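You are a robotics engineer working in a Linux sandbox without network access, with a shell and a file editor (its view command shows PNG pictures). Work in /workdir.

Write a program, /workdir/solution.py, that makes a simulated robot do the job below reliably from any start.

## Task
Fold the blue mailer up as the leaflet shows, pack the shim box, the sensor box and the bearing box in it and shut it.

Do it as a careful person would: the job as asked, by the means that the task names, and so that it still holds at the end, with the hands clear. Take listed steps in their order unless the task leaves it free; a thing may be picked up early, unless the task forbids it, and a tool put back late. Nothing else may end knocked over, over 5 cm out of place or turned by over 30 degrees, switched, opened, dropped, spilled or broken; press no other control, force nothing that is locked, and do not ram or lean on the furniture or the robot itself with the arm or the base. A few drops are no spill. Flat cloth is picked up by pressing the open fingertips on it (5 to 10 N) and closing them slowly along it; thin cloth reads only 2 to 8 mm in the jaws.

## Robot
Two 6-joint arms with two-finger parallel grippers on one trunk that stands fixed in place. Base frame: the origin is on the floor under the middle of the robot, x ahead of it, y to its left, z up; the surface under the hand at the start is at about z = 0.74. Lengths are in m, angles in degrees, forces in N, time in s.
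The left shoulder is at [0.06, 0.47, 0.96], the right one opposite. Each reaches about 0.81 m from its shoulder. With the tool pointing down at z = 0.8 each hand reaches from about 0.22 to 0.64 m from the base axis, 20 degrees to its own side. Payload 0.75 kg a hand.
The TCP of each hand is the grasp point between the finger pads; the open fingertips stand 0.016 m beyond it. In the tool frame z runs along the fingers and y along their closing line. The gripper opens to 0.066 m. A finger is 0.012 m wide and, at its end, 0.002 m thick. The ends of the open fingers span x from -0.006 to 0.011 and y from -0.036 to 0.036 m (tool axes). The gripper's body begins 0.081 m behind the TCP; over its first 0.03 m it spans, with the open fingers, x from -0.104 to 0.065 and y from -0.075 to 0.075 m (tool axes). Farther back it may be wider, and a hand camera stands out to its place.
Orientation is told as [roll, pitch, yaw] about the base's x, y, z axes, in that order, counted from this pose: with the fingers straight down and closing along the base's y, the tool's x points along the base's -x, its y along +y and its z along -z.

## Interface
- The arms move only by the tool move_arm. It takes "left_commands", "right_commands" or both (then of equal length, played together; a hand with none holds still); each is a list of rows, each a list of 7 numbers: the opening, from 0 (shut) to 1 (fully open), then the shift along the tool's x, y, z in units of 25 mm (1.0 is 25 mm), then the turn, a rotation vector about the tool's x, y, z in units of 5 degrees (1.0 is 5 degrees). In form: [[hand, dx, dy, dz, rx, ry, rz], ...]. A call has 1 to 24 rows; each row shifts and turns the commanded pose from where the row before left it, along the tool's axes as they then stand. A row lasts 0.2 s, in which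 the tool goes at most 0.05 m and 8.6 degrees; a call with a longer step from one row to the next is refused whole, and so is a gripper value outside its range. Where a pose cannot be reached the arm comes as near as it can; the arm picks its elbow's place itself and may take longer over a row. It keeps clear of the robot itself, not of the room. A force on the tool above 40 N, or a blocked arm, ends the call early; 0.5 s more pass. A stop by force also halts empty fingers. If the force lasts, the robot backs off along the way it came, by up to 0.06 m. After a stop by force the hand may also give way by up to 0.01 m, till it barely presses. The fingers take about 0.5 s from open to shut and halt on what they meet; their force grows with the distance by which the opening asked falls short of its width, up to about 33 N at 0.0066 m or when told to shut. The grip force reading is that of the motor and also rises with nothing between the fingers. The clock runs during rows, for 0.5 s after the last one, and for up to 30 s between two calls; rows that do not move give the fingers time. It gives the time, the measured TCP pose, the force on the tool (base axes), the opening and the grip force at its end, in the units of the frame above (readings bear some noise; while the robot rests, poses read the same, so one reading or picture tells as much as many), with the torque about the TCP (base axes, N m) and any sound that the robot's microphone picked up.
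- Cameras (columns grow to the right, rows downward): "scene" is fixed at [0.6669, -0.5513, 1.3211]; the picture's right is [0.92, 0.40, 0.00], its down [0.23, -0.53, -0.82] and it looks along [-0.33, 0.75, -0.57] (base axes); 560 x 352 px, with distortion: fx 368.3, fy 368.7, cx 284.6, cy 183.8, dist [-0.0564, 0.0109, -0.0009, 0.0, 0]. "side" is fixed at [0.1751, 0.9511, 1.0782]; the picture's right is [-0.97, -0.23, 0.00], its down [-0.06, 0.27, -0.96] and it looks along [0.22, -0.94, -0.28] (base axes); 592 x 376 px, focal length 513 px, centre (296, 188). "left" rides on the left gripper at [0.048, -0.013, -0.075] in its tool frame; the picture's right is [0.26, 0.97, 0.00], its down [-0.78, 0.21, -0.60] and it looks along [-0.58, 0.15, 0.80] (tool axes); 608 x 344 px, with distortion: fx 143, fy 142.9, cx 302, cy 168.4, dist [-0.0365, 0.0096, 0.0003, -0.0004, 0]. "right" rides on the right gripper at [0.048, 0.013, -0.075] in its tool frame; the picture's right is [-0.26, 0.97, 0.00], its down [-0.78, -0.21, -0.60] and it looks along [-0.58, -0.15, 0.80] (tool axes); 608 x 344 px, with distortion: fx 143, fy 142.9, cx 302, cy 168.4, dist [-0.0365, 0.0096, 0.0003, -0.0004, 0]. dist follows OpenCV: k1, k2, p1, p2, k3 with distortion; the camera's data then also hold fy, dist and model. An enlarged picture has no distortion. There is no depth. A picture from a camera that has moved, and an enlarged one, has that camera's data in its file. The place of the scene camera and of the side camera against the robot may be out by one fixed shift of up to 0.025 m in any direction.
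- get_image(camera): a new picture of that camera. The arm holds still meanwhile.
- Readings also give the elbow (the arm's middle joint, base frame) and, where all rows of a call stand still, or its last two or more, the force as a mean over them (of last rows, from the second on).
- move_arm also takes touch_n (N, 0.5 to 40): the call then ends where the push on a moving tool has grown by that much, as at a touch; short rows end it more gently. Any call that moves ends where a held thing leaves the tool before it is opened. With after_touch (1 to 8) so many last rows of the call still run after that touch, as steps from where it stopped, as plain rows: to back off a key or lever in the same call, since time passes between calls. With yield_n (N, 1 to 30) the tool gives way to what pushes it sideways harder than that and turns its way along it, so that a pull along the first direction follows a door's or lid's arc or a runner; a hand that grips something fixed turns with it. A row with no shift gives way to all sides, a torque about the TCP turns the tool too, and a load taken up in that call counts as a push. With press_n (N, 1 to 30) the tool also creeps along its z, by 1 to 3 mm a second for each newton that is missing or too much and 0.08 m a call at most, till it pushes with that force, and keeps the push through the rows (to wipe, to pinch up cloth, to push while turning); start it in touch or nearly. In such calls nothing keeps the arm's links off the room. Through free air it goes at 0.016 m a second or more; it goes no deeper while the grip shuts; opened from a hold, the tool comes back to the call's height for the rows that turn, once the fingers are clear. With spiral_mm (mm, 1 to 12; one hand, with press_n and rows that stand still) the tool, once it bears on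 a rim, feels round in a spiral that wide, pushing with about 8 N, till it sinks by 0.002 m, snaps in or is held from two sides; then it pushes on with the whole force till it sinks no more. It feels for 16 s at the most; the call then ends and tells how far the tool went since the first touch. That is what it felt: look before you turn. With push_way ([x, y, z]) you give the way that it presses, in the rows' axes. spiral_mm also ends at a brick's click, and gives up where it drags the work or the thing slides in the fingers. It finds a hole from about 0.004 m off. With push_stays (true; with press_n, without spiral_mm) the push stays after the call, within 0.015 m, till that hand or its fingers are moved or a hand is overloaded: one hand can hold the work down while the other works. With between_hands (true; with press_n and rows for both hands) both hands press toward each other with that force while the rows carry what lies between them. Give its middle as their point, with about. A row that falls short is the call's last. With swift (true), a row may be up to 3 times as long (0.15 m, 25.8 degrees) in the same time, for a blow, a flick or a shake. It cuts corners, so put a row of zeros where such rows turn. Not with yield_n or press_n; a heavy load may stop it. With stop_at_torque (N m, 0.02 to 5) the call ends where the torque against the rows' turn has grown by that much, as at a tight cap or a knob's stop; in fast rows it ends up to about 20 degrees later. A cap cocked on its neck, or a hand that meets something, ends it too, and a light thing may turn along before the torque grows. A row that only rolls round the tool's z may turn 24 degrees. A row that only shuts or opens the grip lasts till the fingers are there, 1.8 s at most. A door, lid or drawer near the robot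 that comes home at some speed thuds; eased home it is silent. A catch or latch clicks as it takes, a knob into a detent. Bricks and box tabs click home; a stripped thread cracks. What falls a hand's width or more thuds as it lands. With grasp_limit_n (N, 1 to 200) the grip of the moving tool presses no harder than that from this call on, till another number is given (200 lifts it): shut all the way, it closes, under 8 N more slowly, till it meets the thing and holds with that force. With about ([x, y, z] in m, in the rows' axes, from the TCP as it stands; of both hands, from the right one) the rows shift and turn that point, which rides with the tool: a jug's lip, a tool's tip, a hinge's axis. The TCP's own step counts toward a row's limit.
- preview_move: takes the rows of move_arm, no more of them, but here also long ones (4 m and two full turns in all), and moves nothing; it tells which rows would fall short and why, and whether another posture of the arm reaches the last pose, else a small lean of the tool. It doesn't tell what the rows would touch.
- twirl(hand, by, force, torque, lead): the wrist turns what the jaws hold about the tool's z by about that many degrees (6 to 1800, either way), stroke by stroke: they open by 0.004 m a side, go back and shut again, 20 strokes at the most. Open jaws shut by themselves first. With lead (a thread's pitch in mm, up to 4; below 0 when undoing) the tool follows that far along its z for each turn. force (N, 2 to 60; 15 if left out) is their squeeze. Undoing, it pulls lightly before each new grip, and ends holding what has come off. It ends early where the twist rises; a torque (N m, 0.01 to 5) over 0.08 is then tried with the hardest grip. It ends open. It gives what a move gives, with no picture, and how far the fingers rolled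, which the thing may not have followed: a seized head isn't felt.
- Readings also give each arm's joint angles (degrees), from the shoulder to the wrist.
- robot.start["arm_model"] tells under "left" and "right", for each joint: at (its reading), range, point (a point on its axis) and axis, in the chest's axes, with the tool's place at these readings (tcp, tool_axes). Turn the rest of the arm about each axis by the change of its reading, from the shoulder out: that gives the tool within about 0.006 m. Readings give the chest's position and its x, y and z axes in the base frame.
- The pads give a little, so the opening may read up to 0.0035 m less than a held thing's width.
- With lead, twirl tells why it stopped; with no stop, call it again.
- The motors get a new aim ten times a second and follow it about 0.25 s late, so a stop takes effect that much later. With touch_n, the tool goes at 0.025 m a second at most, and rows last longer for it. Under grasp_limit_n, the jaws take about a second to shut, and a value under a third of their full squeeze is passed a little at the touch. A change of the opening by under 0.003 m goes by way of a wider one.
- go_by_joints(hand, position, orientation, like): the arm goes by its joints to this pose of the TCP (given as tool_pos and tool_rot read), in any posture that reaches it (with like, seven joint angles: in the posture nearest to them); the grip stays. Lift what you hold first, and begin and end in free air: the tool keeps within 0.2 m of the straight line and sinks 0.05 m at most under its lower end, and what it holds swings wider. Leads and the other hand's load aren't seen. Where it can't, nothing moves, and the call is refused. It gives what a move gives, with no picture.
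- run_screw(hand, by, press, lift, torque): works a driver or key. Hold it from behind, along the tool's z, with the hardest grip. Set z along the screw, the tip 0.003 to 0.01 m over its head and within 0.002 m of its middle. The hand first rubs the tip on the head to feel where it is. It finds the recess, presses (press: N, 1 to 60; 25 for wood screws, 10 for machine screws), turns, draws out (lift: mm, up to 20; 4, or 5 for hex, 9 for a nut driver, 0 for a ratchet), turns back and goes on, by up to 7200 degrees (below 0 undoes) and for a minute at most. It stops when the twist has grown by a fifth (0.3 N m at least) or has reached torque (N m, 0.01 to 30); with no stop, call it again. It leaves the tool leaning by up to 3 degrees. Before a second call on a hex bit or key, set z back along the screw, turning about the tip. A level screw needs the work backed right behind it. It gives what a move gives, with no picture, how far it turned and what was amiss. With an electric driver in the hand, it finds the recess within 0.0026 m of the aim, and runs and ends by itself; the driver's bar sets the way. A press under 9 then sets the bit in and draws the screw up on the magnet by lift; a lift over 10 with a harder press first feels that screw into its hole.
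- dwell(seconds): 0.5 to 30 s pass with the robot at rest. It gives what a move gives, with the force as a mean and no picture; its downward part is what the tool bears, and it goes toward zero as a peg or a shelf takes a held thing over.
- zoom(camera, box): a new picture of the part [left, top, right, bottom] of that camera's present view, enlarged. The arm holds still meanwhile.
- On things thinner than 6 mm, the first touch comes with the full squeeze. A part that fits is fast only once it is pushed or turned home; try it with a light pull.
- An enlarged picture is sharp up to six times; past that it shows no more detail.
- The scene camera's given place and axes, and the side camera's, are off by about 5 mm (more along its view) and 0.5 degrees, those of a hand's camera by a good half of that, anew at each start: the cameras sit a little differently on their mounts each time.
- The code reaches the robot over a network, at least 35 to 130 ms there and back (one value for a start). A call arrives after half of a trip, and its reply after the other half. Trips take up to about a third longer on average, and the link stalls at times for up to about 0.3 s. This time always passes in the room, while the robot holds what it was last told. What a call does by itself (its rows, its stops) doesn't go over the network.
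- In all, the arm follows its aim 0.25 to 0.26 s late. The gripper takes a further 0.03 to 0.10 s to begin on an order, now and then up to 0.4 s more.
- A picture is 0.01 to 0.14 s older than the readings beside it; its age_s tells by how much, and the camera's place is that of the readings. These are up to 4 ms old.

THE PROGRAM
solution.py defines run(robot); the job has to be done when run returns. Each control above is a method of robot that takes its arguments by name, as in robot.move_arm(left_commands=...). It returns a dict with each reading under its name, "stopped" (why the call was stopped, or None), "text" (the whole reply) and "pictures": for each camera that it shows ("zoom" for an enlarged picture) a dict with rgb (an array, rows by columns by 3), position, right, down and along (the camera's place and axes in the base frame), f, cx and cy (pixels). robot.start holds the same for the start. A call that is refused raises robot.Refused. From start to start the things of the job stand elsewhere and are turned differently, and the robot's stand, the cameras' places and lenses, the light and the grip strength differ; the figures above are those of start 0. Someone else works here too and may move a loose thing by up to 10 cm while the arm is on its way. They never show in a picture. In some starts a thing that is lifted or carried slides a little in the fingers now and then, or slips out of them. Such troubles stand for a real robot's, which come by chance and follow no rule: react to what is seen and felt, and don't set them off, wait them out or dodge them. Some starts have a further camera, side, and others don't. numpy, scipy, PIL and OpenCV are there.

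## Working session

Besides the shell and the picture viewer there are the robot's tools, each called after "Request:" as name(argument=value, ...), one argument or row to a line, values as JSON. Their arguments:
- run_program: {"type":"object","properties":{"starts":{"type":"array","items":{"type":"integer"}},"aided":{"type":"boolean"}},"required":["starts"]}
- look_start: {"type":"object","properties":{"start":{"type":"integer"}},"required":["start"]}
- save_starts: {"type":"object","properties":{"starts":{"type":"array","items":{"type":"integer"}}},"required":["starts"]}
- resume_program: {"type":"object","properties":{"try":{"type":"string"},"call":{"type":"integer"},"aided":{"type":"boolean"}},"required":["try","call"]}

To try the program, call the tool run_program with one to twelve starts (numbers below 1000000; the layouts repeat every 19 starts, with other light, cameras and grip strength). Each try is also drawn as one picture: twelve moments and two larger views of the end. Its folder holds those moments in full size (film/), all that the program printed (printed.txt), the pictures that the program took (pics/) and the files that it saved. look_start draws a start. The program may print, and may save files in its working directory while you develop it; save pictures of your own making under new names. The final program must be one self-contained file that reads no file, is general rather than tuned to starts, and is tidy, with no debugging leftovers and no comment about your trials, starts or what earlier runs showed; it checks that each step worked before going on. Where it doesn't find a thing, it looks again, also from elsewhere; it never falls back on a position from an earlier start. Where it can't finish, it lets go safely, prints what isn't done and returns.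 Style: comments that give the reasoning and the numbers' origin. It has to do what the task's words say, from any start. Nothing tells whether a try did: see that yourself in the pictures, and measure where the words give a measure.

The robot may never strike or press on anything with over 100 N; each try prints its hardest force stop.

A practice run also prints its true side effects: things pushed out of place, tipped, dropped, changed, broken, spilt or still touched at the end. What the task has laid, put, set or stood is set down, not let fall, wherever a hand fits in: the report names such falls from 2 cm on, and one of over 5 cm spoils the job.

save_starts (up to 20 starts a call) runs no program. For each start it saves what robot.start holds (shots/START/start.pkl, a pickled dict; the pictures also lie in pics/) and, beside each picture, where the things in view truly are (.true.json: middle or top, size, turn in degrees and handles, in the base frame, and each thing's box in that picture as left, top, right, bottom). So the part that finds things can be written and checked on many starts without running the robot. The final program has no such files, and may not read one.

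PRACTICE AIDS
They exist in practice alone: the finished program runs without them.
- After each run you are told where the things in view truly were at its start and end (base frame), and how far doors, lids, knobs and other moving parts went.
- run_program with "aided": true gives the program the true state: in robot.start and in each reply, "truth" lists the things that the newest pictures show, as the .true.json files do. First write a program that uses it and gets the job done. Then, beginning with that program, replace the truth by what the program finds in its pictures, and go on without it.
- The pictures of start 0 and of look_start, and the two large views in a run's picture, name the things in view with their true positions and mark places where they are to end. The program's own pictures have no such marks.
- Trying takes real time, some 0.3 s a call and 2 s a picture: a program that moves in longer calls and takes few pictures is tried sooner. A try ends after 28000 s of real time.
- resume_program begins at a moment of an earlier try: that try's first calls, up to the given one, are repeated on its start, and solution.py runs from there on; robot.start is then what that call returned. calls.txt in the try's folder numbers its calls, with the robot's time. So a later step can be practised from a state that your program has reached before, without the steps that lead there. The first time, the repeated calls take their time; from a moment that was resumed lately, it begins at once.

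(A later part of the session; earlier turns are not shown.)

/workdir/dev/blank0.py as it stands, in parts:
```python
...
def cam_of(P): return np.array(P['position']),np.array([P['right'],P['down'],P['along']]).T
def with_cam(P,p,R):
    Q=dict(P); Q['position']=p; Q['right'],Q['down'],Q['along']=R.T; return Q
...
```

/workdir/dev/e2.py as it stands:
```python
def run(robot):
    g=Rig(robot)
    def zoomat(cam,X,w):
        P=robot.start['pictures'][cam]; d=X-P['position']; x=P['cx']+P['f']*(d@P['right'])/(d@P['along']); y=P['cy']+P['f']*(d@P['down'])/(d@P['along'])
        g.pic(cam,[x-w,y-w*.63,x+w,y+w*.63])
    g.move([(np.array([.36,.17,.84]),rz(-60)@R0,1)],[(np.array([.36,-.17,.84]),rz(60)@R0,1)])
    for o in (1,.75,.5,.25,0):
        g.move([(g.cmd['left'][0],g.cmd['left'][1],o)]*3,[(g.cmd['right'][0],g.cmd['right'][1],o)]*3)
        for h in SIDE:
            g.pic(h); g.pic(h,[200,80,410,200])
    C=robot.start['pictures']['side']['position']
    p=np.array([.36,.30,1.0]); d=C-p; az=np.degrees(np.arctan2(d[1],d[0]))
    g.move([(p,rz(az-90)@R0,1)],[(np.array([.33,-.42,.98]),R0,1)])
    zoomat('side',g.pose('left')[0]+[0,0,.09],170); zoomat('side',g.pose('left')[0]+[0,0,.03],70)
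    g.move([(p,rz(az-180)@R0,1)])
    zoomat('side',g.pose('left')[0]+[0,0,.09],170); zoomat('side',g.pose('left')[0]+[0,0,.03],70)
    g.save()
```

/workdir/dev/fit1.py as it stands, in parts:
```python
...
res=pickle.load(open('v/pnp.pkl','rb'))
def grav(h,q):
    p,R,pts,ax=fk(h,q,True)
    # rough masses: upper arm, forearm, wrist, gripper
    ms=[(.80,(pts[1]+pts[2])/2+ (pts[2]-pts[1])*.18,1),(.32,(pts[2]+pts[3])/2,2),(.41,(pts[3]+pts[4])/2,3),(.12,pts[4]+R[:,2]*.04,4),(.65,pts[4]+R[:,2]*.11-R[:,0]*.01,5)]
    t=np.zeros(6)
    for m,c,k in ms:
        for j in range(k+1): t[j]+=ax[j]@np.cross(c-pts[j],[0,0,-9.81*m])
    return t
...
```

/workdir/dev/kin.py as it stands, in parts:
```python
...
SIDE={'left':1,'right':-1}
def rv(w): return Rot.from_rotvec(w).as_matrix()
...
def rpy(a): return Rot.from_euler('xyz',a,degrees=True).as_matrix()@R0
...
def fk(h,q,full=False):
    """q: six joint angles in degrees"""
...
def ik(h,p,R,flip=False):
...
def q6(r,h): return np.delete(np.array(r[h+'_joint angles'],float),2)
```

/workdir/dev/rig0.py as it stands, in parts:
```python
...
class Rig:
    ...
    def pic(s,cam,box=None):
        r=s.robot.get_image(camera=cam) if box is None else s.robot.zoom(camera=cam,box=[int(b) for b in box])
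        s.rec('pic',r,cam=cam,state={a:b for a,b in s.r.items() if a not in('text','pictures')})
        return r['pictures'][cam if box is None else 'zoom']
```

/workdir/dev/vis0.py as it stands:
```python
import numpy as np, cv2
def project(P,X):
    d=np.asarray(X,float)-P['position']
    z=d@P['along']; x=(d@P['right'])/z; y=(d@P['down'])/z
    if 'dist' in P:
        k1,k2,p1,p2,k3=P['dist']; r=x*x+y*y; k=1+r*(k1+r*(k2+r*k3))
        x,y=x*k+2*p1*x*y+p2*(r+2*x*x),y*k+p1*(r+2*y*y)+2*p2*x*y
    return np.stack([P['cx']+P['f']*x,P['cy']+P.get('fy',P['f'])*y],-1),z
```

View /workdir/v/a.png

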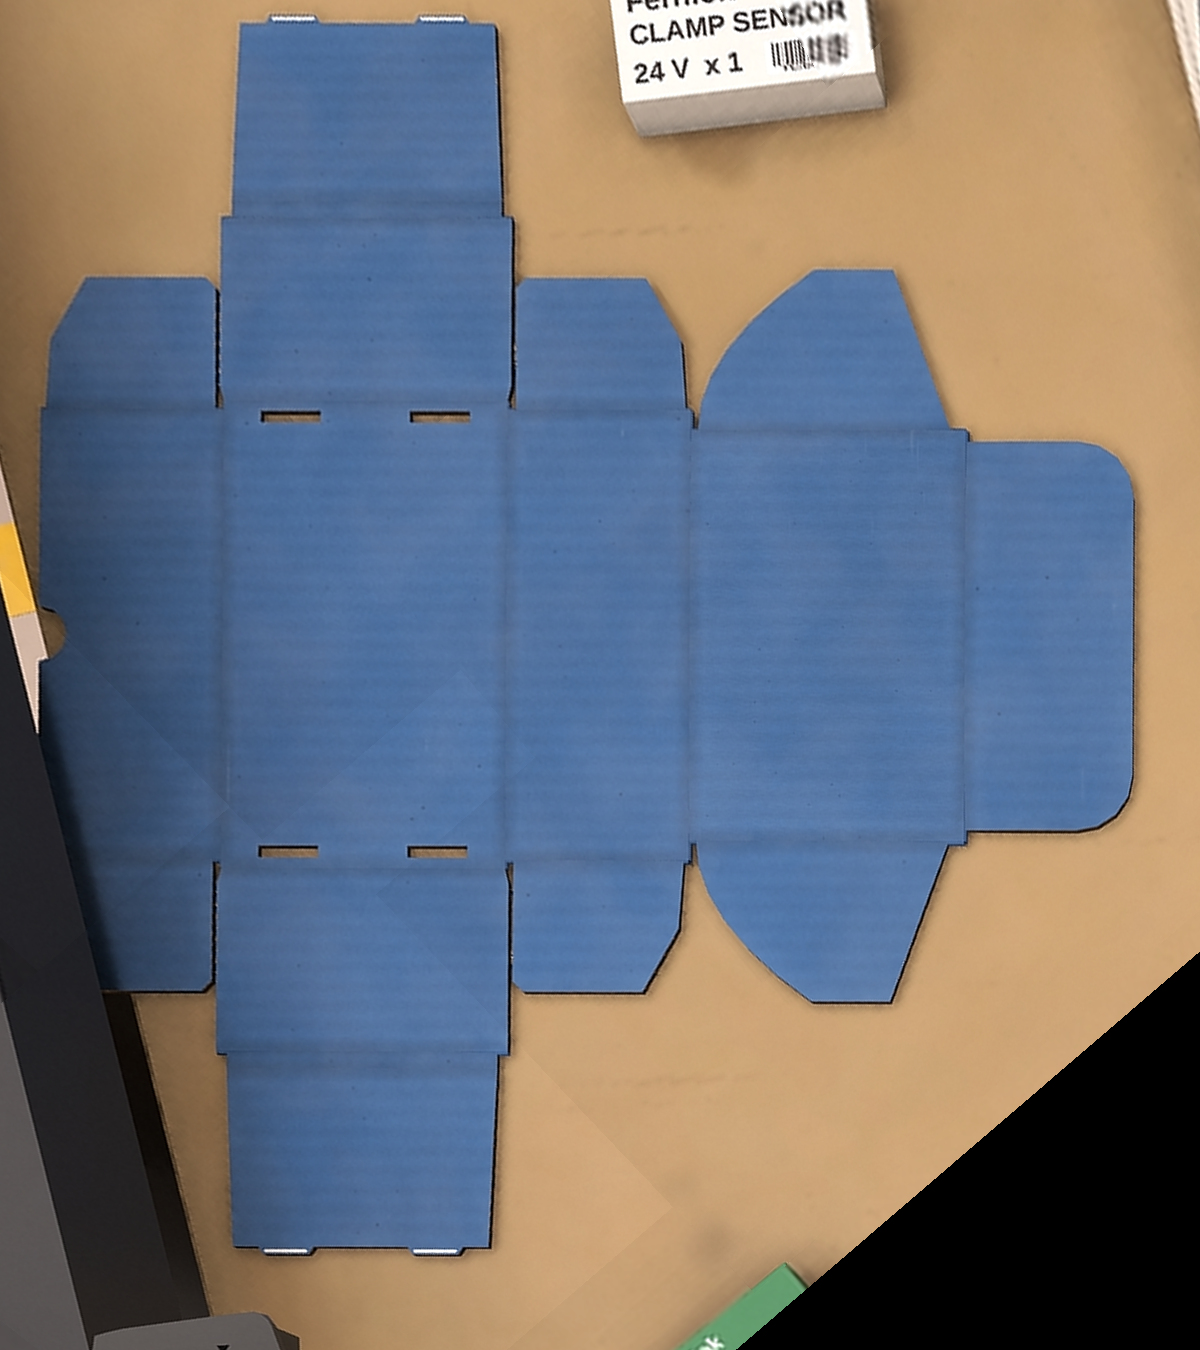

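View /workdir/v/b.png

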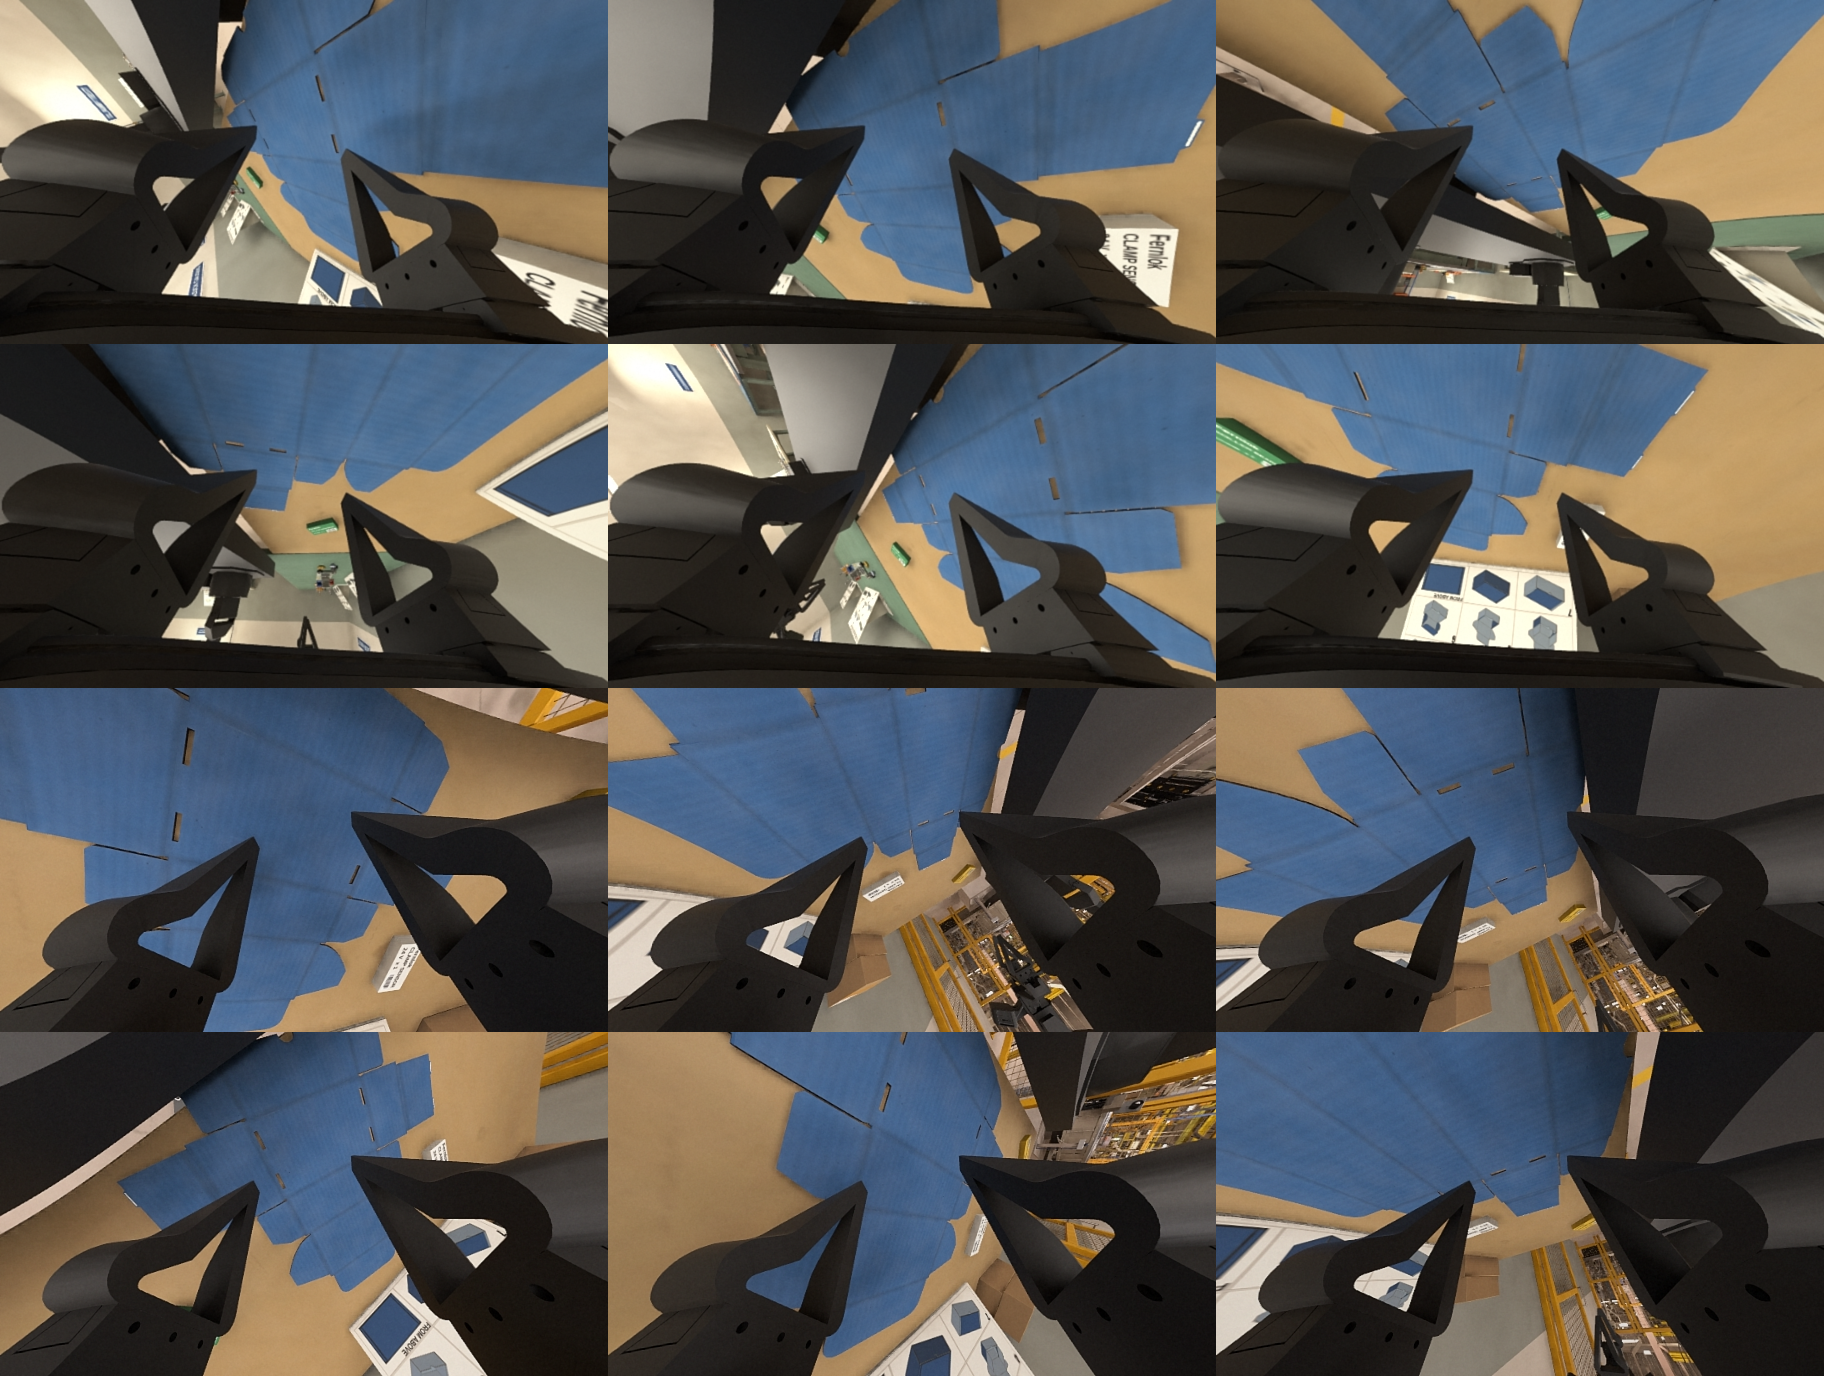

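```bash
cd /workdir; python3 - <<'EOF'
s=open('dev/rig0.py').read()
s=s.replace("""        r=s.robot.get_image""","""        if box is not None:
            H,W={'scene':(352,560),'side':(376,592)}.get(cam,(344,608)); box=np.clip(box,0,[W,H,W,H])
        r=s.robot.get_image""")
open('dev/rig0.py','w').write(s)
s=open('dev/e2.py').read().replace('[.36,.30,1.0]','[.36,.30,.83]').replace('],170)','],130)').replace('],70)','],80)')
open('dev/e2.py','w').write(s)
EOF
cat dev/kin.py dev/rig0.py dev/e2.py > solution.py
```

```text
(no output)
```

Request:
run_program(
  starts=[3],
)

```text
start 3: the program ran to its end; ended at 16 s after 32 calls; force stops 0; side effects: none; picture: runs/006_start3/film.png
truly, at the start (base frame, m): blue mailer middle [0.298, 0.039, 0.741], turned -104.0 degrees; shim box middle [0.271, 0.462, 0.748], turned -147.0 degrees; blue mailer inside top [0.301, 0.038, 0.743], turned -104.0 degrees; sensor box middle [0.504, 0.224, 0.748], turned -7.0 degrees; bearing box middle [0.38, -0.288, 0.748], turned 25.0 degrees; blue mailer right back ear middle [0.358, -0.095, 0.741], turned to 0.0 degrees (shut 90.0, open 0.0); blue mailer back wall middle [0.388, 0.016, 0.741], turned to -0.0 degrees (shut 90.0, open 0.0); blue mailer right outer wall middle [0.266, -0.087, 0.741], turned to -0.0 degrees (shut 90.0, open 0.0); blue mailer right wall top middle [0.256, -0.126, 0.741], turned to 0.0 degrees (shut 90.0, open 0.0); blue mailer right lid wing middle [0.449, -0.112, 0.741], turned to 0.0 degrees (shut 90.0, open 0.0); blue mailer lid middle [0.476, -0.006, 0.741], turned to -0.0 degrees (shut 90.0, open 0.0); blue mailer left inner wall middle [0.349, 0.242, 0.741], turned to 0.0 degrees (shut 90.0, open 0.0); blue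 mailer right inner wall middle [0.246, -0.164, 0.741], turned to 0.0 degrees (shut 90.0, open 0.0); blue mailer right front ear middle [0.18, -0.05, 0.741], turned to -0.0 degrees (shut 90.0, open 0.0); blue mailer left wall top middle [0.339, 0.204, 0.741], turned to 0.0 degrees (shut 90.0, open 0.0); blue mailer front wall middle [0.208, 0.062, 0.741], turned to -0.0 degrees (shut 90.0, open 0.0)
truly, at the end (base frame, m): blue mailer middle [0.298, 0.039, 0.741], turned -104.0 degrees; shim box middle [0.271, 0.462, 0.748], turned -147.0 degrees; blue mailer inside top [0.301, 0.038, 0.743], turned -104.0 degrees; sensor box middle [0.504, 0.224, 0.748], turned -7.0 degrees; bearing box middle [0.38, -0.288, 0.748], turned 25.0 degrees; blue mailer left inner wall middle [0.349, 0.242, 0.741], turned to 0.0 degrees (shut 90.0, open 0.0); blue mailer left wall top middle [0.339, 0.204, 0.741], turned to 0.0 degrees (shut 90.0, open 0.0); blue mailer left outer wall middle [0.329, 0.165, 0.741], turned to -0.0 degrees (shut 90.0, open 0.0); blue mailer left front ear middle [0.237, 0.173, 0.741], turned to -0.0 degrees (shut 90.0, open 0.0); blue mailer left back ear middle [0.415, 0.128, 0.741], turned to 0.0 degrees (shut 90.0, open 0.0); blue mailer left lid wing middle [0.503, 0.1, 0.741], turned to 0.0 degrees (shut 90.0, open 0.0); blue mailer front wall middle [0.208, 0.062, 0.741], turned to -0.0 degrees (shut 90.0, open 0.0); blue mailer back wall middle [0.388, 0.016, 0.741], turned to -0.0 degrees (shut 90.0, open 0.0); blue mailer lid middle [0.476, -0.006, 0.741], turned to -0.0 degrees (shut 90.0, open 0.0); blue mailer right inner wall middle [0.246, -0.164, 0.741], turned to 0.0 degrees (shut 90.0, open 0.0); blue mailer right wall top middle [0.256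, -0.126, 0.741], turned to 0.0 degrees (shut 90.0, open 0.0)
truly, parts that move: blue mailer right back ear turns from 90 (shut) to 0 (open) degrees: 0 at the start, 0 to 0 on the way, 0 at the end; blue mailer back wall turns from 90 (shut) to 0 (open) degrees: -0 at the start, -0 to -0 on the way, -0 at the end; blue mailer right outer wall turns from 90 (shut) to 0 (open) degrees: -0 at the start, -0 to -0 on the way, -0 at the end; blue mailer right wall top turns from 90 (shut) to 0 (open) degrees: 0 at the start, 0 to 0 on the way, 0 at the end; blue mailer right lid wing turns from 90 (shut) to 0 (open) degrees: 0 at the start, 0 to 0 on the way, 0 at the end; blue mailer lid turns from 90 (shut) to 0 (open) degrees: -0 at the start, -0 to -0 on the way, -0 at the end; blue mailer left inner wall turns from 90 (shut) to 0 (open) degrees: 0 at the start, 0 to 0 on the way, 0 at the end; blue mailer right inner wall turns from 90 (shut) to 0 (open) degrees: 0 at the start, 0 to 0 on the way, 0 at the end
```

```bash
cd /workdir; python3 - <<'EOF'
import sys; sys.path.insert(0,'dev')
from blank0 import *
import pickle,glob
L=pickle.load(open(sorted(glob.glob('runs/*/log.pkl'))[-1],'rb'))
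ps=[e for e in L if e['kind']=='pic']
ims=[]
for e in ps[-4:]:
    P=e['r']['pictures']['zoom']; im=cv2.resize(((P['rgb'][...,::-1]/255.)**.55*255).astype(np.uint8),None,fx=1.4,fy=1.4,interpolation=cv2.INTER_CUBIC)
    p,R=np.array(e['state']['left_tool_pos']),rpy(e['state']['left_tool_rot'])
    ims.append(im); print(P['f'],np.linalg.norm(p-P['position']),R.T@P['along'], 'px/mm',1.4*P['f']/((p-P['position'])@P['along'])/1000)
cv2.imwrite('v/a.png',np.vstack([np.hstack(ims[:2]),np.hstack(ims[2:])]))
ims=[]
for e in ps[1:20:2]:
    P=e['r']['pictures']['zoom']; im=((P['rgb'][...,::-1]/255.)**.55*255).astype(np.uint8)
    ims.append(im); print(e['cam'],e['state'][e['cam']+'_finger_gap'],P['f'],P['cx'],P['cy'])
cv2.imwrite('v/b.png',np.vstack([np.hstack(ims[0:10:4]),np.hstack(ims[1:10:4])]))
EOF
```

```text
1027.7 0.782809874746097 [ 0.04420184 -0.87426777  0.48344636] px/mm 1.8445356608582513
1670.0 0.782809874746097 [ 0.04420184 -0.87426777  0.48344636] px/mm 2.997348013655035
1027.7 0.7816823587621765 [-0.87448272 -0.05401793  0.48205847] px/mm 1.8474095774623582
1670.0 0.7816823587621765 [-0.87448272 -0.05401793  0.48205847] px/mm 3.002018093181024
left 0.0661 400.8 294.8 255.0
right 0.0661 400.8 294.8 255.0
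left 0.05 400.8 294.8 255.0
right 0.05 400.8 294.8 255.0
left 0.0329 400.8 294.8 255.0
right 0.0329 400.8 294.8 255.0
left 0.0169 400.8 294.8 255.0
right 0.0169 400.8 294.8 255.0
left 0.0 400.8 294.8 255.0
right 0.0 400.8 294.8 255.0
```

View /workdir/v/a.png

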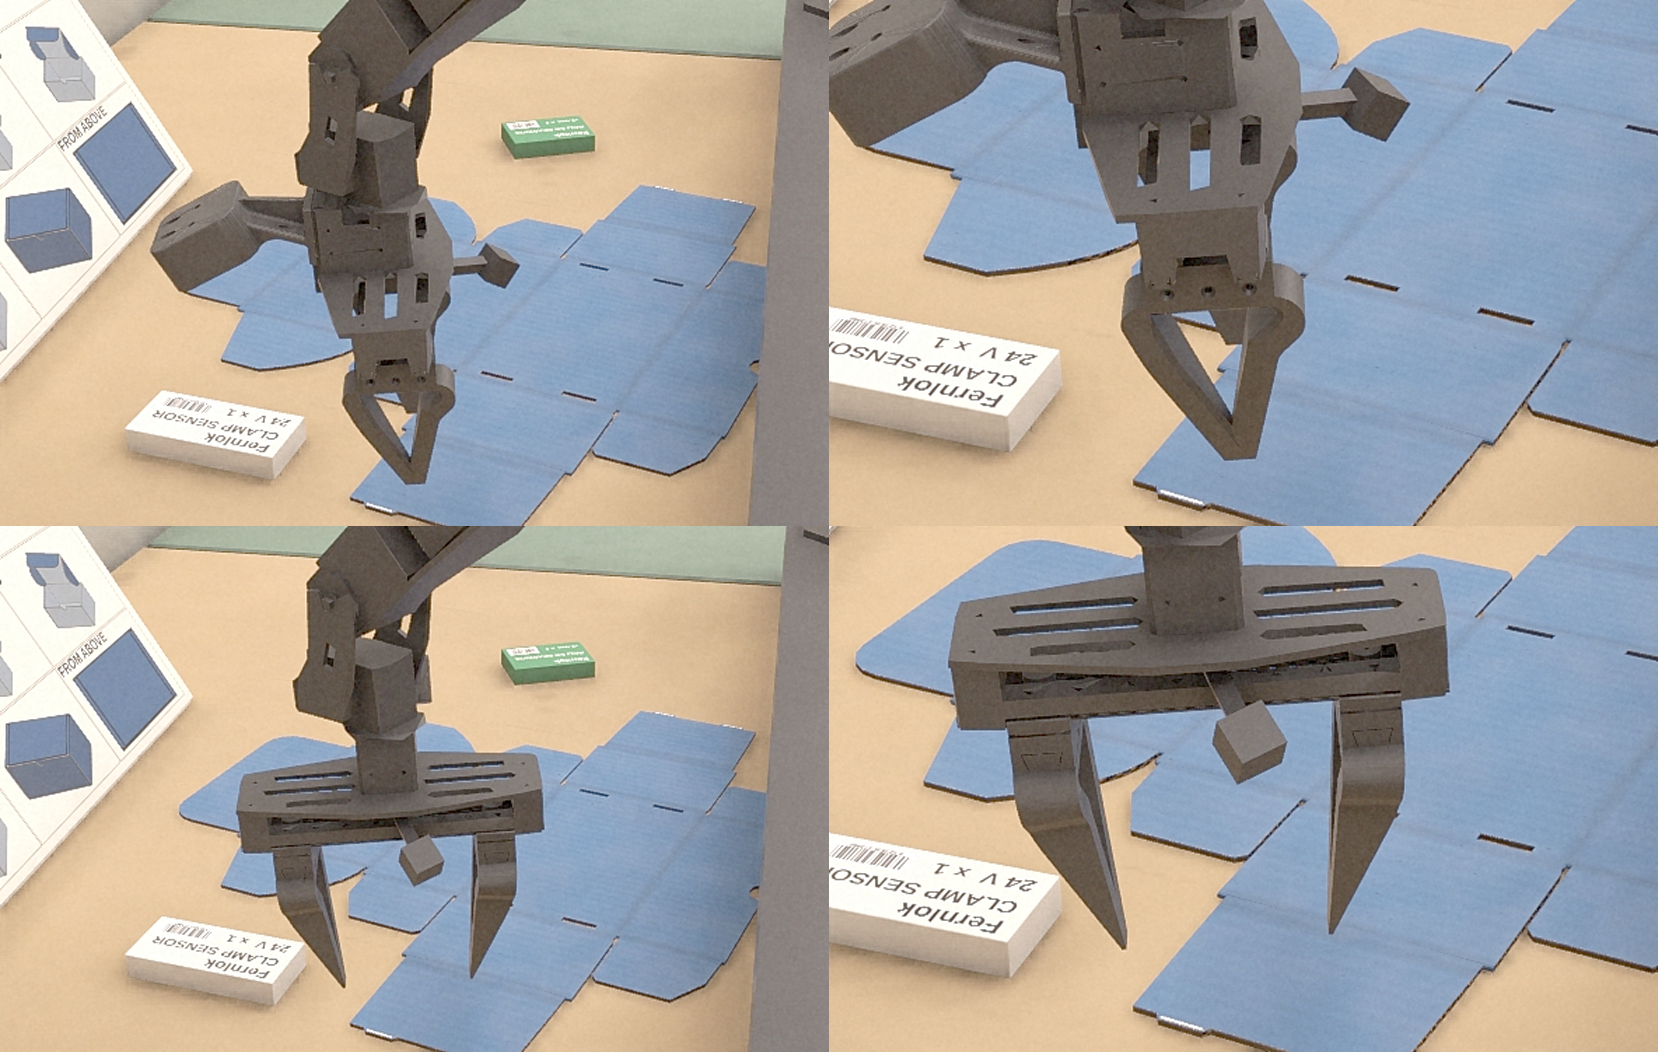

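View /workdir/v/b.png

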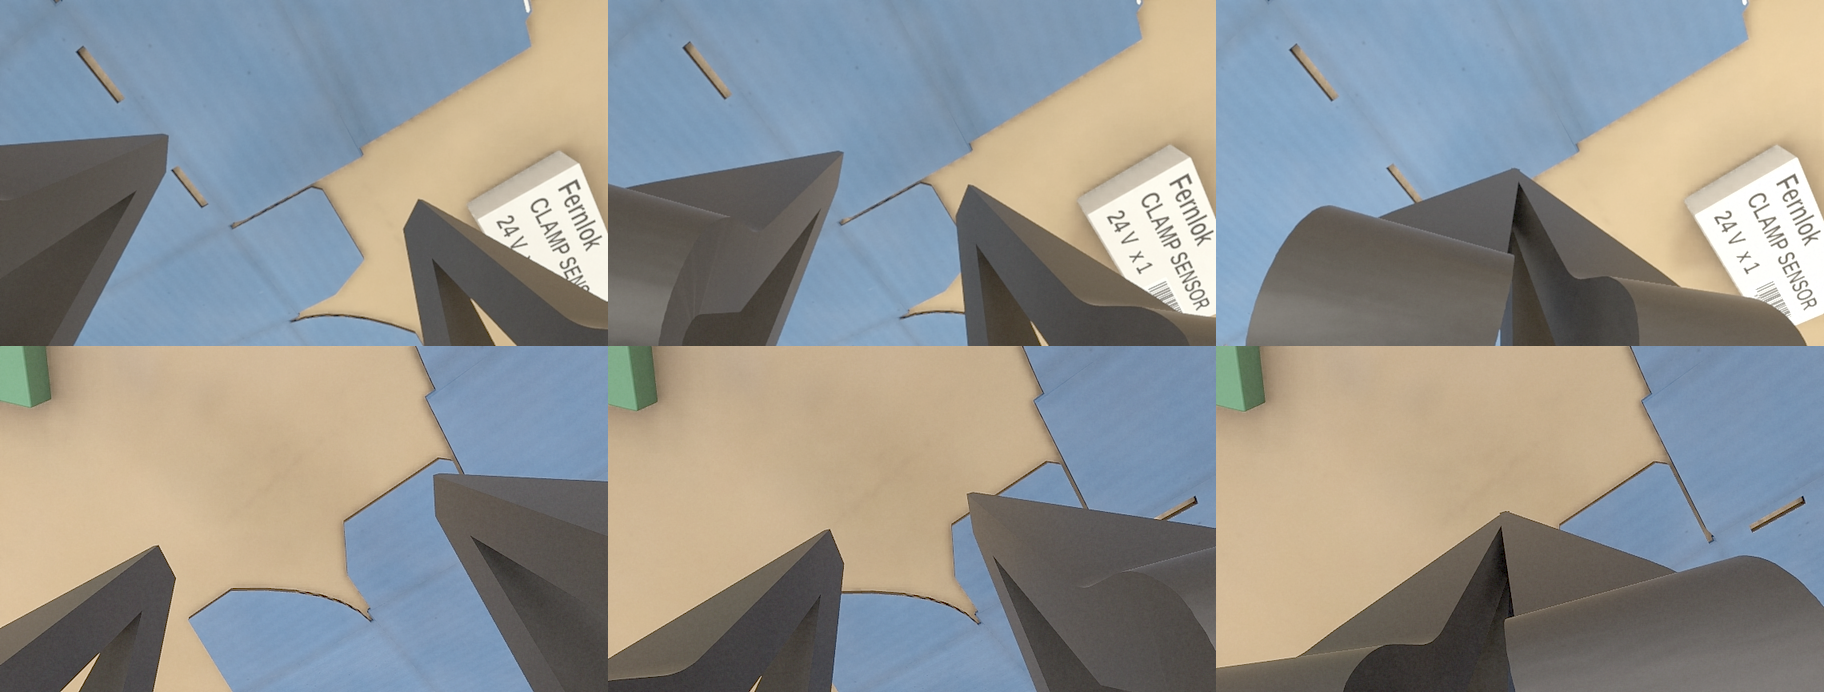

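```bash
cd /workdir; python3 - <<'EOF'
import sys; sys.path.insert(0,'dev')
from blank0 import *
import pickle,glob
from scipy.optimize import least_squares
np.set_printoptions(precision=4,suppress=True,linewidth=170)
M={}
for h in SIDE:
    A=[];B=[]
    for s in range(19):
        st=pickle.load(open(f'shots/{s}/start.pkl','rb')); P=st['pictures'][h]
        p,R=np.array(st[h+'_tool_pos']),rpy(st[h+'_tool_rot']); pc,Rc=cam_of(P)
        A.append(R.T@(pc-p));B.append(R.T@Rc)
    print(h,np.mean(A,0),np.std(A,0),np.mean(B,0).T,np.std(B,0).max(),set((pickle.load(open(f'shots/{s}/start.pkl','rb'))['pictures'][h]['cx'],tuple(pickle.load(open(f'shots/{s}/start.pkl','rb'))['pictures'][h]['dist'])) for s in range(3)))
    M[h]=(np.mean(A,0),np.mean(B,0))
obs={'left':{'near':[(-33,168,135),(-16.5,235,152),(0,302,169),(33,419,199),(16.5,363,185)],'far':[(-33,167,171),(33,404,229),(-16.5,232,185),(16.5,349,217)]},
     'right':{'near':[(-33,159,201),(-16.5,222,185),(0,289,168),(33,434,130),(16.5,359,148)],'far':[(-33,175,234),(33,436,170),(-16.5,236,219),(16.5,362,183)]}}
for h in SIDE:
    P=with_cam(dict(f=400.8,cx=294.8,cy=255.),*M[h])
    for k,o in obs[h].items():
        o=np.array(o); f=lambda x:(project(P,x/1000+np.outer(o[:,0]/1000,[0,1,0]))[0]-o[:,1:]).ravel()
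        r=least_squares(f,[0,0,16.]); print(h,k,r.x,abs(r.fun).max())
rows=[]
for h in SIDE:
    ims=[]
    for s in range(10):
        P=pickle.load(open(f'shots/{s}/start.pkl','rb'))['pictures'][h]
        im=cv2.resize(P['rgb'][110:180,235:375,::-1],None,fx=2.5,fy=2.5,interpolation=cv2.INTER_CUBIC)
        Q=with_cam(P,*M[h])
        for X in ([.008,.033,.016],[.008,-.033,.016],[-.002,.033,.016],[-.002,-.033,.016]):
            x=(project(Q,X)[0]-[235,110]+.5)*2.5-.5; cv2.circle(im,(int(x[0]),int(x[1])),1,(0,0,255),-1)
        ims.append(im)
    rows+= [np.hstack(ims[:5]),np.hstack(ims[5:])]
cv2.imwrite('v/a.png',np.vstack(rows))
EOF
```

```text
left [ 0.0478 -0.0128 -0.0746] [0.0008 0.0009 0.0003] [[ 0.2559  0.9667  0.0003]
 [-0.7756  0.2055 -0.5968]
 [-0.577   0.1525  0.8024]] 0.0011662467170580693 {(302.0, (np.float64(-0.0365), np.float64(0.0096), np.float64(0.0003), np.float64(-0.0004), np.float64(0.0)))}
right [ 0.048   0.0126 -0.0739] [0.0007 0.0007 0.0002] [[-0.2561  0.9666  0.0004]
 [-0.7756 -0.2052 -0.5969]
 [-0.5769 -0.1532  0.8024]] 0.0011533252686540946 {(302.0, (np.float64(-0.0365), np.float64(0.0096), np.float64(0.0003), np.float64(-0.0004), np.float64(0.0)))}
left near [ 6.7002 -0.4339 19.6375] 1.6164014992490365
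left far [-3.5175 -0.1603 20.8025] 2.2362039768084117
right near [10.5743  1.1945 12.6484] 1.7879026002008231
right far [ 0.9778  0.9084 12.8663] 3.8707891030261976
```

View /workdir/v/a.png

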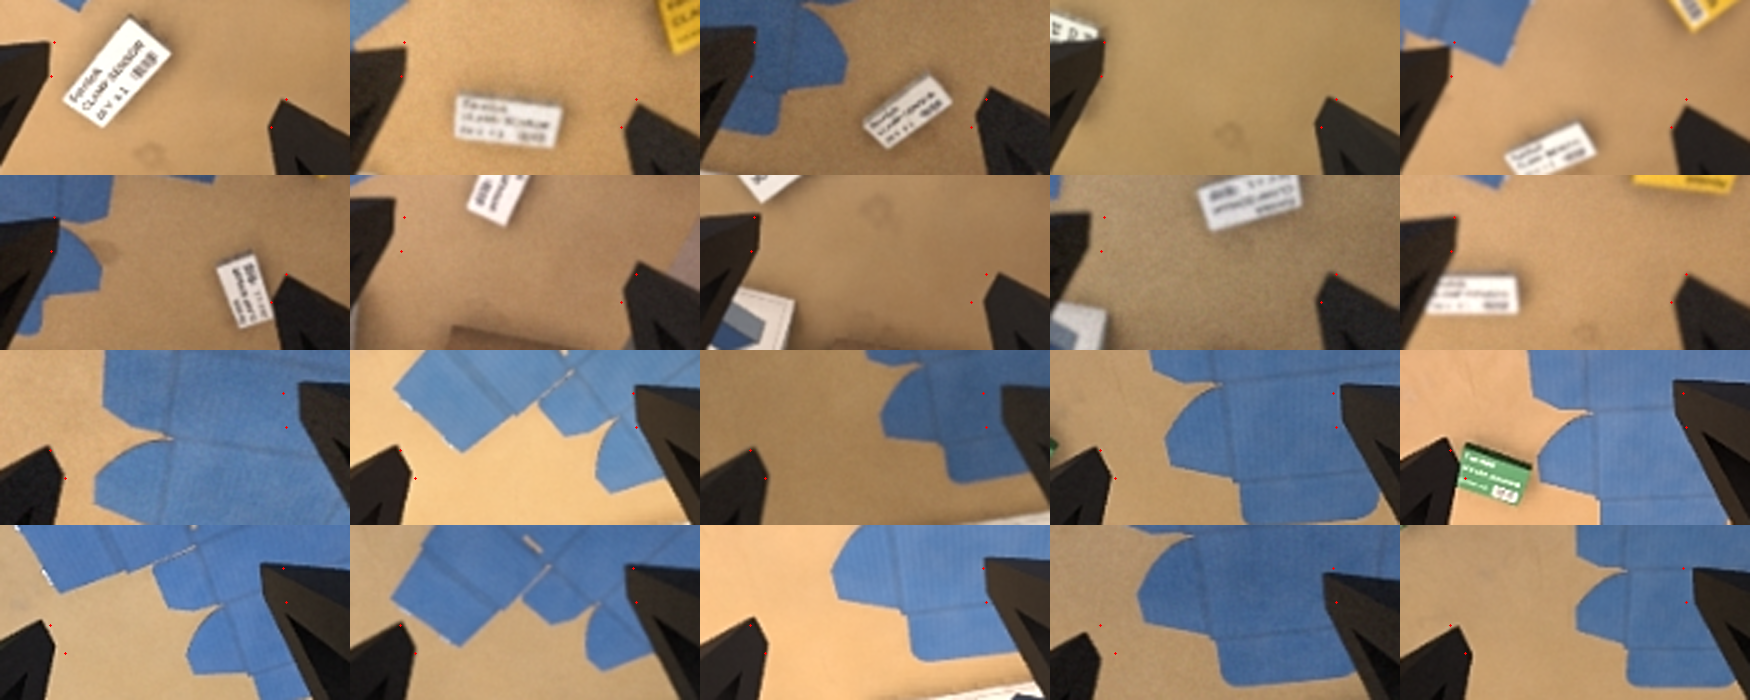

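```bash
cd /workdir; cat > dev/fit2.py <<'EOF'
import sys; sys.path.insert(0,'dev')
from blank0 import *
import pickle,glob
from scipy.optimize import least_squares
from scipy.sparse import lil_matrix
np.set_printoptions(precision=2,suppress=True,linewidth=170)
def mount(h):
    s=SIDE[h]; a=np.array([-.577,.1528*s,.8024]); a/=np.linalg.norm(a); r=np.array([.256*s,.9667,0]); r-=a*(a@r); r/=np.linalg.norm(r)
    return np.array([.048,-.0127*s,-.0745]),np.array([r,np.cross(a,r),a]).T
D=[]
for s in range(19):
    st=pickle.load(open(f'shots/{s}/start.pkl','rb'))
    for h in SIDE: D.append(((s,h),st['pictures'][h],st[h+'_finger_gap']))
for s,f in ((3,'runs/006_start3'),(3,'runs/004_start3'),(14,'runs/004_start14')):
    A={h:[] for h in SIDE}
    for i,e in enumerate(pickle.load(open(f+'/log.pkl','rb'))):
        if e['kind']=='pic' and e['cam'] in SIDE:
            h=e['cam']; P=list(e['r']['pictures'].values())[0]; g=e['state'][h+'_finger_gap']
            A[h].append(rpy(e['state'][h+'_tool_rot']).T@(P['position']-e['state'][h+'_tool_pos']))
            if g>.03 and ('006' in f or i%8==0): D.append(((s,h),P,g))
    print(f,[(np.mean(A[h],0)*1000,np.std(A[h],0)*1000) for h in SIDE])
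keys=sorted({k for k,_,_ in D})
# tip near corner, tip far corner, outer tip corner, end of outer edge, end of far inner edge (mm)
G0=np.array([[8,0,16],[-2,0,16],[8,1.3,16],[16,17,-20],[-20,1.5,-20.]])
def pts(G,g):
    X=[];T=[];O=[]
    for sg in (1,-1):
        for a,b,ts,out in ((0,1,np.linspace(.2,.8,4),[0,-1,1]),(2,3,np.linspace(.06,1,10),[1,1,1]),(1,4,np.linspace(.08,1,10),[-1,-1,1])):
            for t in ts:
                X.append((G[a]+t*(G[b]-G[a])+[0,g*500,0])*[1,sg,1]/1000); T.append((G[b]-G[a])*[1,sg,1]); O.append(np.array(out)*[1,sg,1])
    return np.array(X),np.array(T),np.array(O)
def cam(P,h,m):
    p,R=mount(h); return with_cam(P,p+m[:3]/1000,rv(np.radians(m[3:]))@R)
def meas(P,h,m,G,g,w):
    C=cam(P,h,m); X,T,O=pts(G,g); px=project(C,X)[0]; d=project(C,X+T*1e-5)[0]-px
    n=np.c_[-d[:,1],d[:,0]]; n/=np.linalg.norm(n,axis=1)[:,None]; n*=np.sign(((project(C,X+O*1e-4)[0]-px)*n).sum(1))[:,None]
    w=w*P['f']/143; s=np.arange(-w-3,w+3.01,.5); q=px[:,None]+s[None,:,None]*n[:,None]
    v=map_coordinates(P['rgb'].max(2).astype(np.float32),[q[...,1],q[...,0]],order=1,mode='nearest')
    gr=np.zeros_like(v); gr[:,2:-2]=v[:,4:]-v[:,:-4]
    good=np.zeros(v.shape,bool); good[:,6:-6]=(v[:,:-12]<.6*v[:,12:])&(v[:,12:]>90)
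    sc=np.where(good,gr,0); k=np.clip(sc.argmax(1),4,len(s)-5); i=np.arange(len(k))
    H,W=P['rgb'].shape[:2]
    ok=(sc[i,k]>20)&(px[:,0]>5)&(px[:,0]<W-5)&(px[:,1]>5)&(px[:,1]<H-5)
    win=k[:,None]+np.arange(-3,4); Gd=np.maximum(gr[i[:,None],win]-.4*gr[i,k][:,None],0); off=(Gd*s[win]).sum(1)/(Gd.sum(1)+1e-9)
    return ok,px+off[:,None]*n,n
x=np.zeros(15+6*len(keys))
GS=np.array([[3,3,.1],[3,3,3],[1,1,.3],[8,8,.01],[8,8,.01]]).ravel()
for w in (9,6,3,2):
    G=G0+x[:15].reshape(5,3)
    Ms=[meas(P,k[1],x[15+6*keys.index(k):][:6],G,g,w) for k,P,g in D]
    def f(x,parts=False):
        G=G0+x[:15].reshape(5,3); out=[]; cache={}
        for (k,P,g),(ok,m,n) in zip(D,Ms):
            if g not in cache: cache[g]=pts(G,g)[0]
            out.append((((project(cam(P,k[1],x[15+6*keys.index(k):][:6]),cache[g])[0]-m)*n).sum(1))[ok]/.3)
        if parts: return out
        return np.concatenate(out+[x[:15]/GS,x[15:]/np.tile([2.5,2.5,2.5,.3,.3,.3],len(keys))])
    S=lil_matrix((len(f(x)),len(x))); o=0
    for (k,P,g),r in zip(D,f(x,True)):
        j=15+6*keys.index(k); S[o:o+len(r),:15]=1; S[o:o+len(r),j:j+6]=1; o+=len(r)
    for j in range(len(x)): S[o+j,j]=1
    r=least_squares(f,x,jac_sparsity=S,loss='soft_l1',max_nfev=15); x=r.x
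    print(w,np.median(abs(r.fun))*.3,len(r.fun))
print(G0+x[:15].reshape(5,3)); m=x[15:].reshape(-1,6); print(m.mean(0),m.std(0))
for k in keys:
    if k[0] in (3,14): print(k,m[keys.index(k)])
EOF
python3 dev/fit2.py
```

```text
runs/006_start3 [(array([ 46.76, -12.35, -74.71]), array([0.21, 0.09, 0.1 ])), (array([ 49.19,  12.17, -73.99]), array([0.12, 0.15, 0.19]))]
runs/004_start3 [(array([ 47.47, -12.2 , -74.5 ]), array([0.79, 0.91, 0.38])), (array([ 48.83,  12.17, -74.35]), array([0.68, 0.5 , 0.29]))]
runs/004_start14 [(array([ 48.2 , -12.07, -74.85]), array([0.82, 0.35, 0.26])), (array([ 48.21,  12.22, -74.34]), array([0.61, 0.32, 0.27]))]
9 0.16243041715712847 3085
6 0.08449689778362239 3151
3 0.07885421013347435 3149
2 0.07653650059377558 3148
[[  8.02   0.14  16.01]
 [ -1.39  -0.01  15.65]
 [  8.14   2.38  16.03]
 [ 15.67  17.06 -20.  ]
 [-14.13   3.48 -20.  ]]
[-0.14  0.13 -0.59 -0.06 -0.01 -0.  ] [2.01 1.84 3.31 0.14 0.15 0.14]
(3, 'left') [ 1.76  0.44 -5.68  0.12  0.22 -0.31]
(3, 'right') [-2.32 -1.57  2.6  -0.37  0.01  0.09]
(14, 'left') [-1.29  0.65  0.22  0.2  -0.22 -0.15]
(14, 'right') [ 0.65  0.58  1.53  0.19 -0.19 -0.15]
```

```bash
cd /workdir; cat > dev/fit3.py <<'EOF'
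exec(open('dev/fit1.py').read().split("for s,(F,out) in res.items():")[0])
def mount(h):
    s=SIDE[h]; a=np.array([-.577,.1528*s,.8024]); a/=np.linalg.norm(a); r=np.array([.256*s,.9667,0]); r-=a*(a@r); r/=np.linalg.norm(r)
    return np.array([.048,-.0127*s,-.0745]),np.array([r,np.cross(a,r),a]).T
FM={(3,'left'):[1.76,.44,-5.68,.12,.22,-.31],(3,'right'):[-2.32,-1.57,2.6,-.37,.01,.09],(14,'left'):[-1.29,.65,.22,.2,-.22,-.15],(14,'right'):[.65,.58,1.53,.19,-.19,-.15]}
for s,(F,out) in res.items():
  for h in SIDE:
    D=[(e,o) for e,o in out if e['cam']==h]; tc,Rm=mount(h)
    for src,base in (('joints',0),('tool',0),('cam',0),('tool',1),('cam',1)):
        pre=[]
        for e,o in D:
            P=e['r']['pictures'][h]; q=q6(e['state'],h); p,R=np.array(e['state'][h+'_tool_pos']),rpy(e['state'][h+'_tool_rot'])
            if src=='cam': pc,Rc=cam_of(P); R=Rot.from_matrix(Rc@Rm.T).as_matrix(); p=pc-R@tc
            if src!='joints': q=min((ik(h,p,R,f) for f in (0,1)),key=lambda a:abs(a-q).sum())
            pre.append((P,q,grav(h,q),o))
        def cams(x):
            for P,q,g,o in pre:
                p,R=fk(h,q+x[:6]+x[18:24]*g*base)
                if base: p=p+x[12:15]/1000
                yield with_cam(P,p+R@(tc+x[6:9]/1000),R@rv(np.radians(x[9:12]))@Rm),o
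        m0=np.r_[np.zeros(6),FM[s,h],np.zeros(12)]
        def f(x): return np.concatenate([((project(c,o['X'])[0]-o['m'])*o['n']).sum(1) for c,o in cams(x)]+[(x-m0)*np.r_[[.3]*9,[10]*3,[.3]*12]])
        x=least_squares(f,m0).x
        r=f(x); dd=np.array([np.linalg.norm(c['position']-o['cam']['position']) for c,o in cams(x)])*1000
        print(s,h[0],src,'med %.3f'%np.median(abs(r)),'dcam %.2f'%np.median(dd),x[:6],(x-m0)[6:12],*([x[12:15],x[19:23]] if base else []))
EOF
python3 dev/fit3.py
```

```text
3 l joints med 0.364 dcam 1.68 [-1.01  0.32 -0.53  1.63  1.99 -2.39] [-0.44  1.56 -0.89  0.23 -0.22  0.  ]
3 l tool med 0.348 dcam 1.54 [-0.98  0.36 -0.55  1.6   1.96 -2.37] [-0.27  1.32 -1.22  0.22 -0.17  0.  ]
3 l cam med 0.310 dcam 1.64 [-0.95  0.46 -0.47  1.64  2.02 -2.5 ] [-0.32  1.34 -2.33  0.22 -0.23  0.  ]
3 l tool med 0.184 dcam 0.81 [-0.47 -0.46  0.48  1.88  2.01 -2.05] [ 0.16  0.33  0.43 -0.01 -0.23  0.  ] [ 7.08  1.62 -1.19] [ 0.02 -0.11 -0.08 -0.06]
3 l cam med 0.185 dcam 0.71 [-0.51  0.27 -0.15  1.88  2.02 -2.19] [-0.24  0.62 -0.03  0.02 -0.24  0.  ] [4.6  3.3  0.43] [-0.01 -0.04  0.11 -0.21]
3 r joints med 0.239 dcam 1.10 [-0.1  -0.3   0.4   0.66 -0.53  5.99] [-0.    0.3   1.    0.09 -0.21  0.  ]
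3 r tool med 0.229 dcam 1.02 [-0.11 -0.32  0.39  0.66 -0.54  5.96] [ 0.16  0.25  1.    0.1  -0.17  0.  ]
3 r cam med 0.206 dcam 0.77 [-0.08 -0.27  0.24  0.76 -0.55  6.01] [-0.03  0.4   0.86  0.13 -0.18  0.  ]
3 r tool med 0.191 dcam 0.92 [-0.18 -0.46  0.49  0.64 -0.47  5.91] [-0.12  0.46  0.09  0.14 -0.1   0.  ] [-1.23 -0.58 -1.49] [ 0.03 -0.1  -0.37 -0.08]
3 r cam med 0.165 dcam 0.86 [-0.21 -0.08  0.27  0.74 -0.52  5.94] [-0.32  0.48  0.51  0.14 -0.13  0.  ] [-1.77 -0.12  0.74] [ 0.01 -0.09 -0.14 -0.11]
14 l joints med 0.356 dcam 1.29 [-0.71  0.68 -0.95  0.64  1.92 -1.66] [-0.59  0.72 -2.26  0.2  -0.12  0.  ]
14 l tool med 0.355 dcam 1.30 [-0.71  0.65 -0.92  0.63  1.87 -1.71] [-0.6   0.64 -2.29  0.22 -0.03  0.  ]
14 l cam med 0.331 dcam 1.39 [-0.58  0.73 -0.9   0.64  1.88 -1.69] [-0.71  0.6  -2.87  0.21 -0.1   0.  ]
14 l tool med 0.226 dcam 1.16 [-0.38  0.13 -0.17  0.82  1.94 -1.53] [ 0.29  0.2  -2.38  0.09 -0.18  0.  ] [ 5.38 -0.25 -1.63] [ 0.   -0.05 -0.15 -0.18]
14 l cam med 0.269 dcam 1.26 [-0.31  0.51 -0.28  0.89  2.03 -1.57] [ 0.14  0.02 -3.02  0.04 -0.24  0.  ] [ 4.36  0.3  -0.86] [-0.   -0.1   0.07 -0.35]
14 r joints med 0.353 dcam 0.81 [ 0.12  0.39 -0.13 -1.15  0.22 -0.49] [ 0.02  0.88 -0.61  0.2  -0.15 -0.  ]
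14 r tool med 0.355 dcam 0.73 [ 0.14  0.39 -0.15 -1.18  0.27 -0.52] [ 0.01  0.9  -0.53  0.23 -0.12 -0.  ]
14 r cam med 0.461 dcam 0.92 [ 0.19  0.42 -0.2  -1.03  0.28 -0.42] [-0.18  0.96 -0.82  0.3  -0.11 -0.  ]
14 r tool med 0.332 dcam 1.06 [ 0.05  0.16 -0.23 -1.21  0.11 -0.5 ] [ 0.07  0.56  0.34  0.19 -0.13 -0.  ] [-0.13  2.42  2.13] [0.01 0.15 0.33 0.08]
14 r cam med 0.433 dcam 1.26 [ 0.03  0.31 -0.43 -1.06  0.1  -0.45] [-0.22  0.51  0.3   0.24 -0.12 -0.  ] [-1.02  2.66  3.14] [0.01 0.18 0.52 0.02]
```

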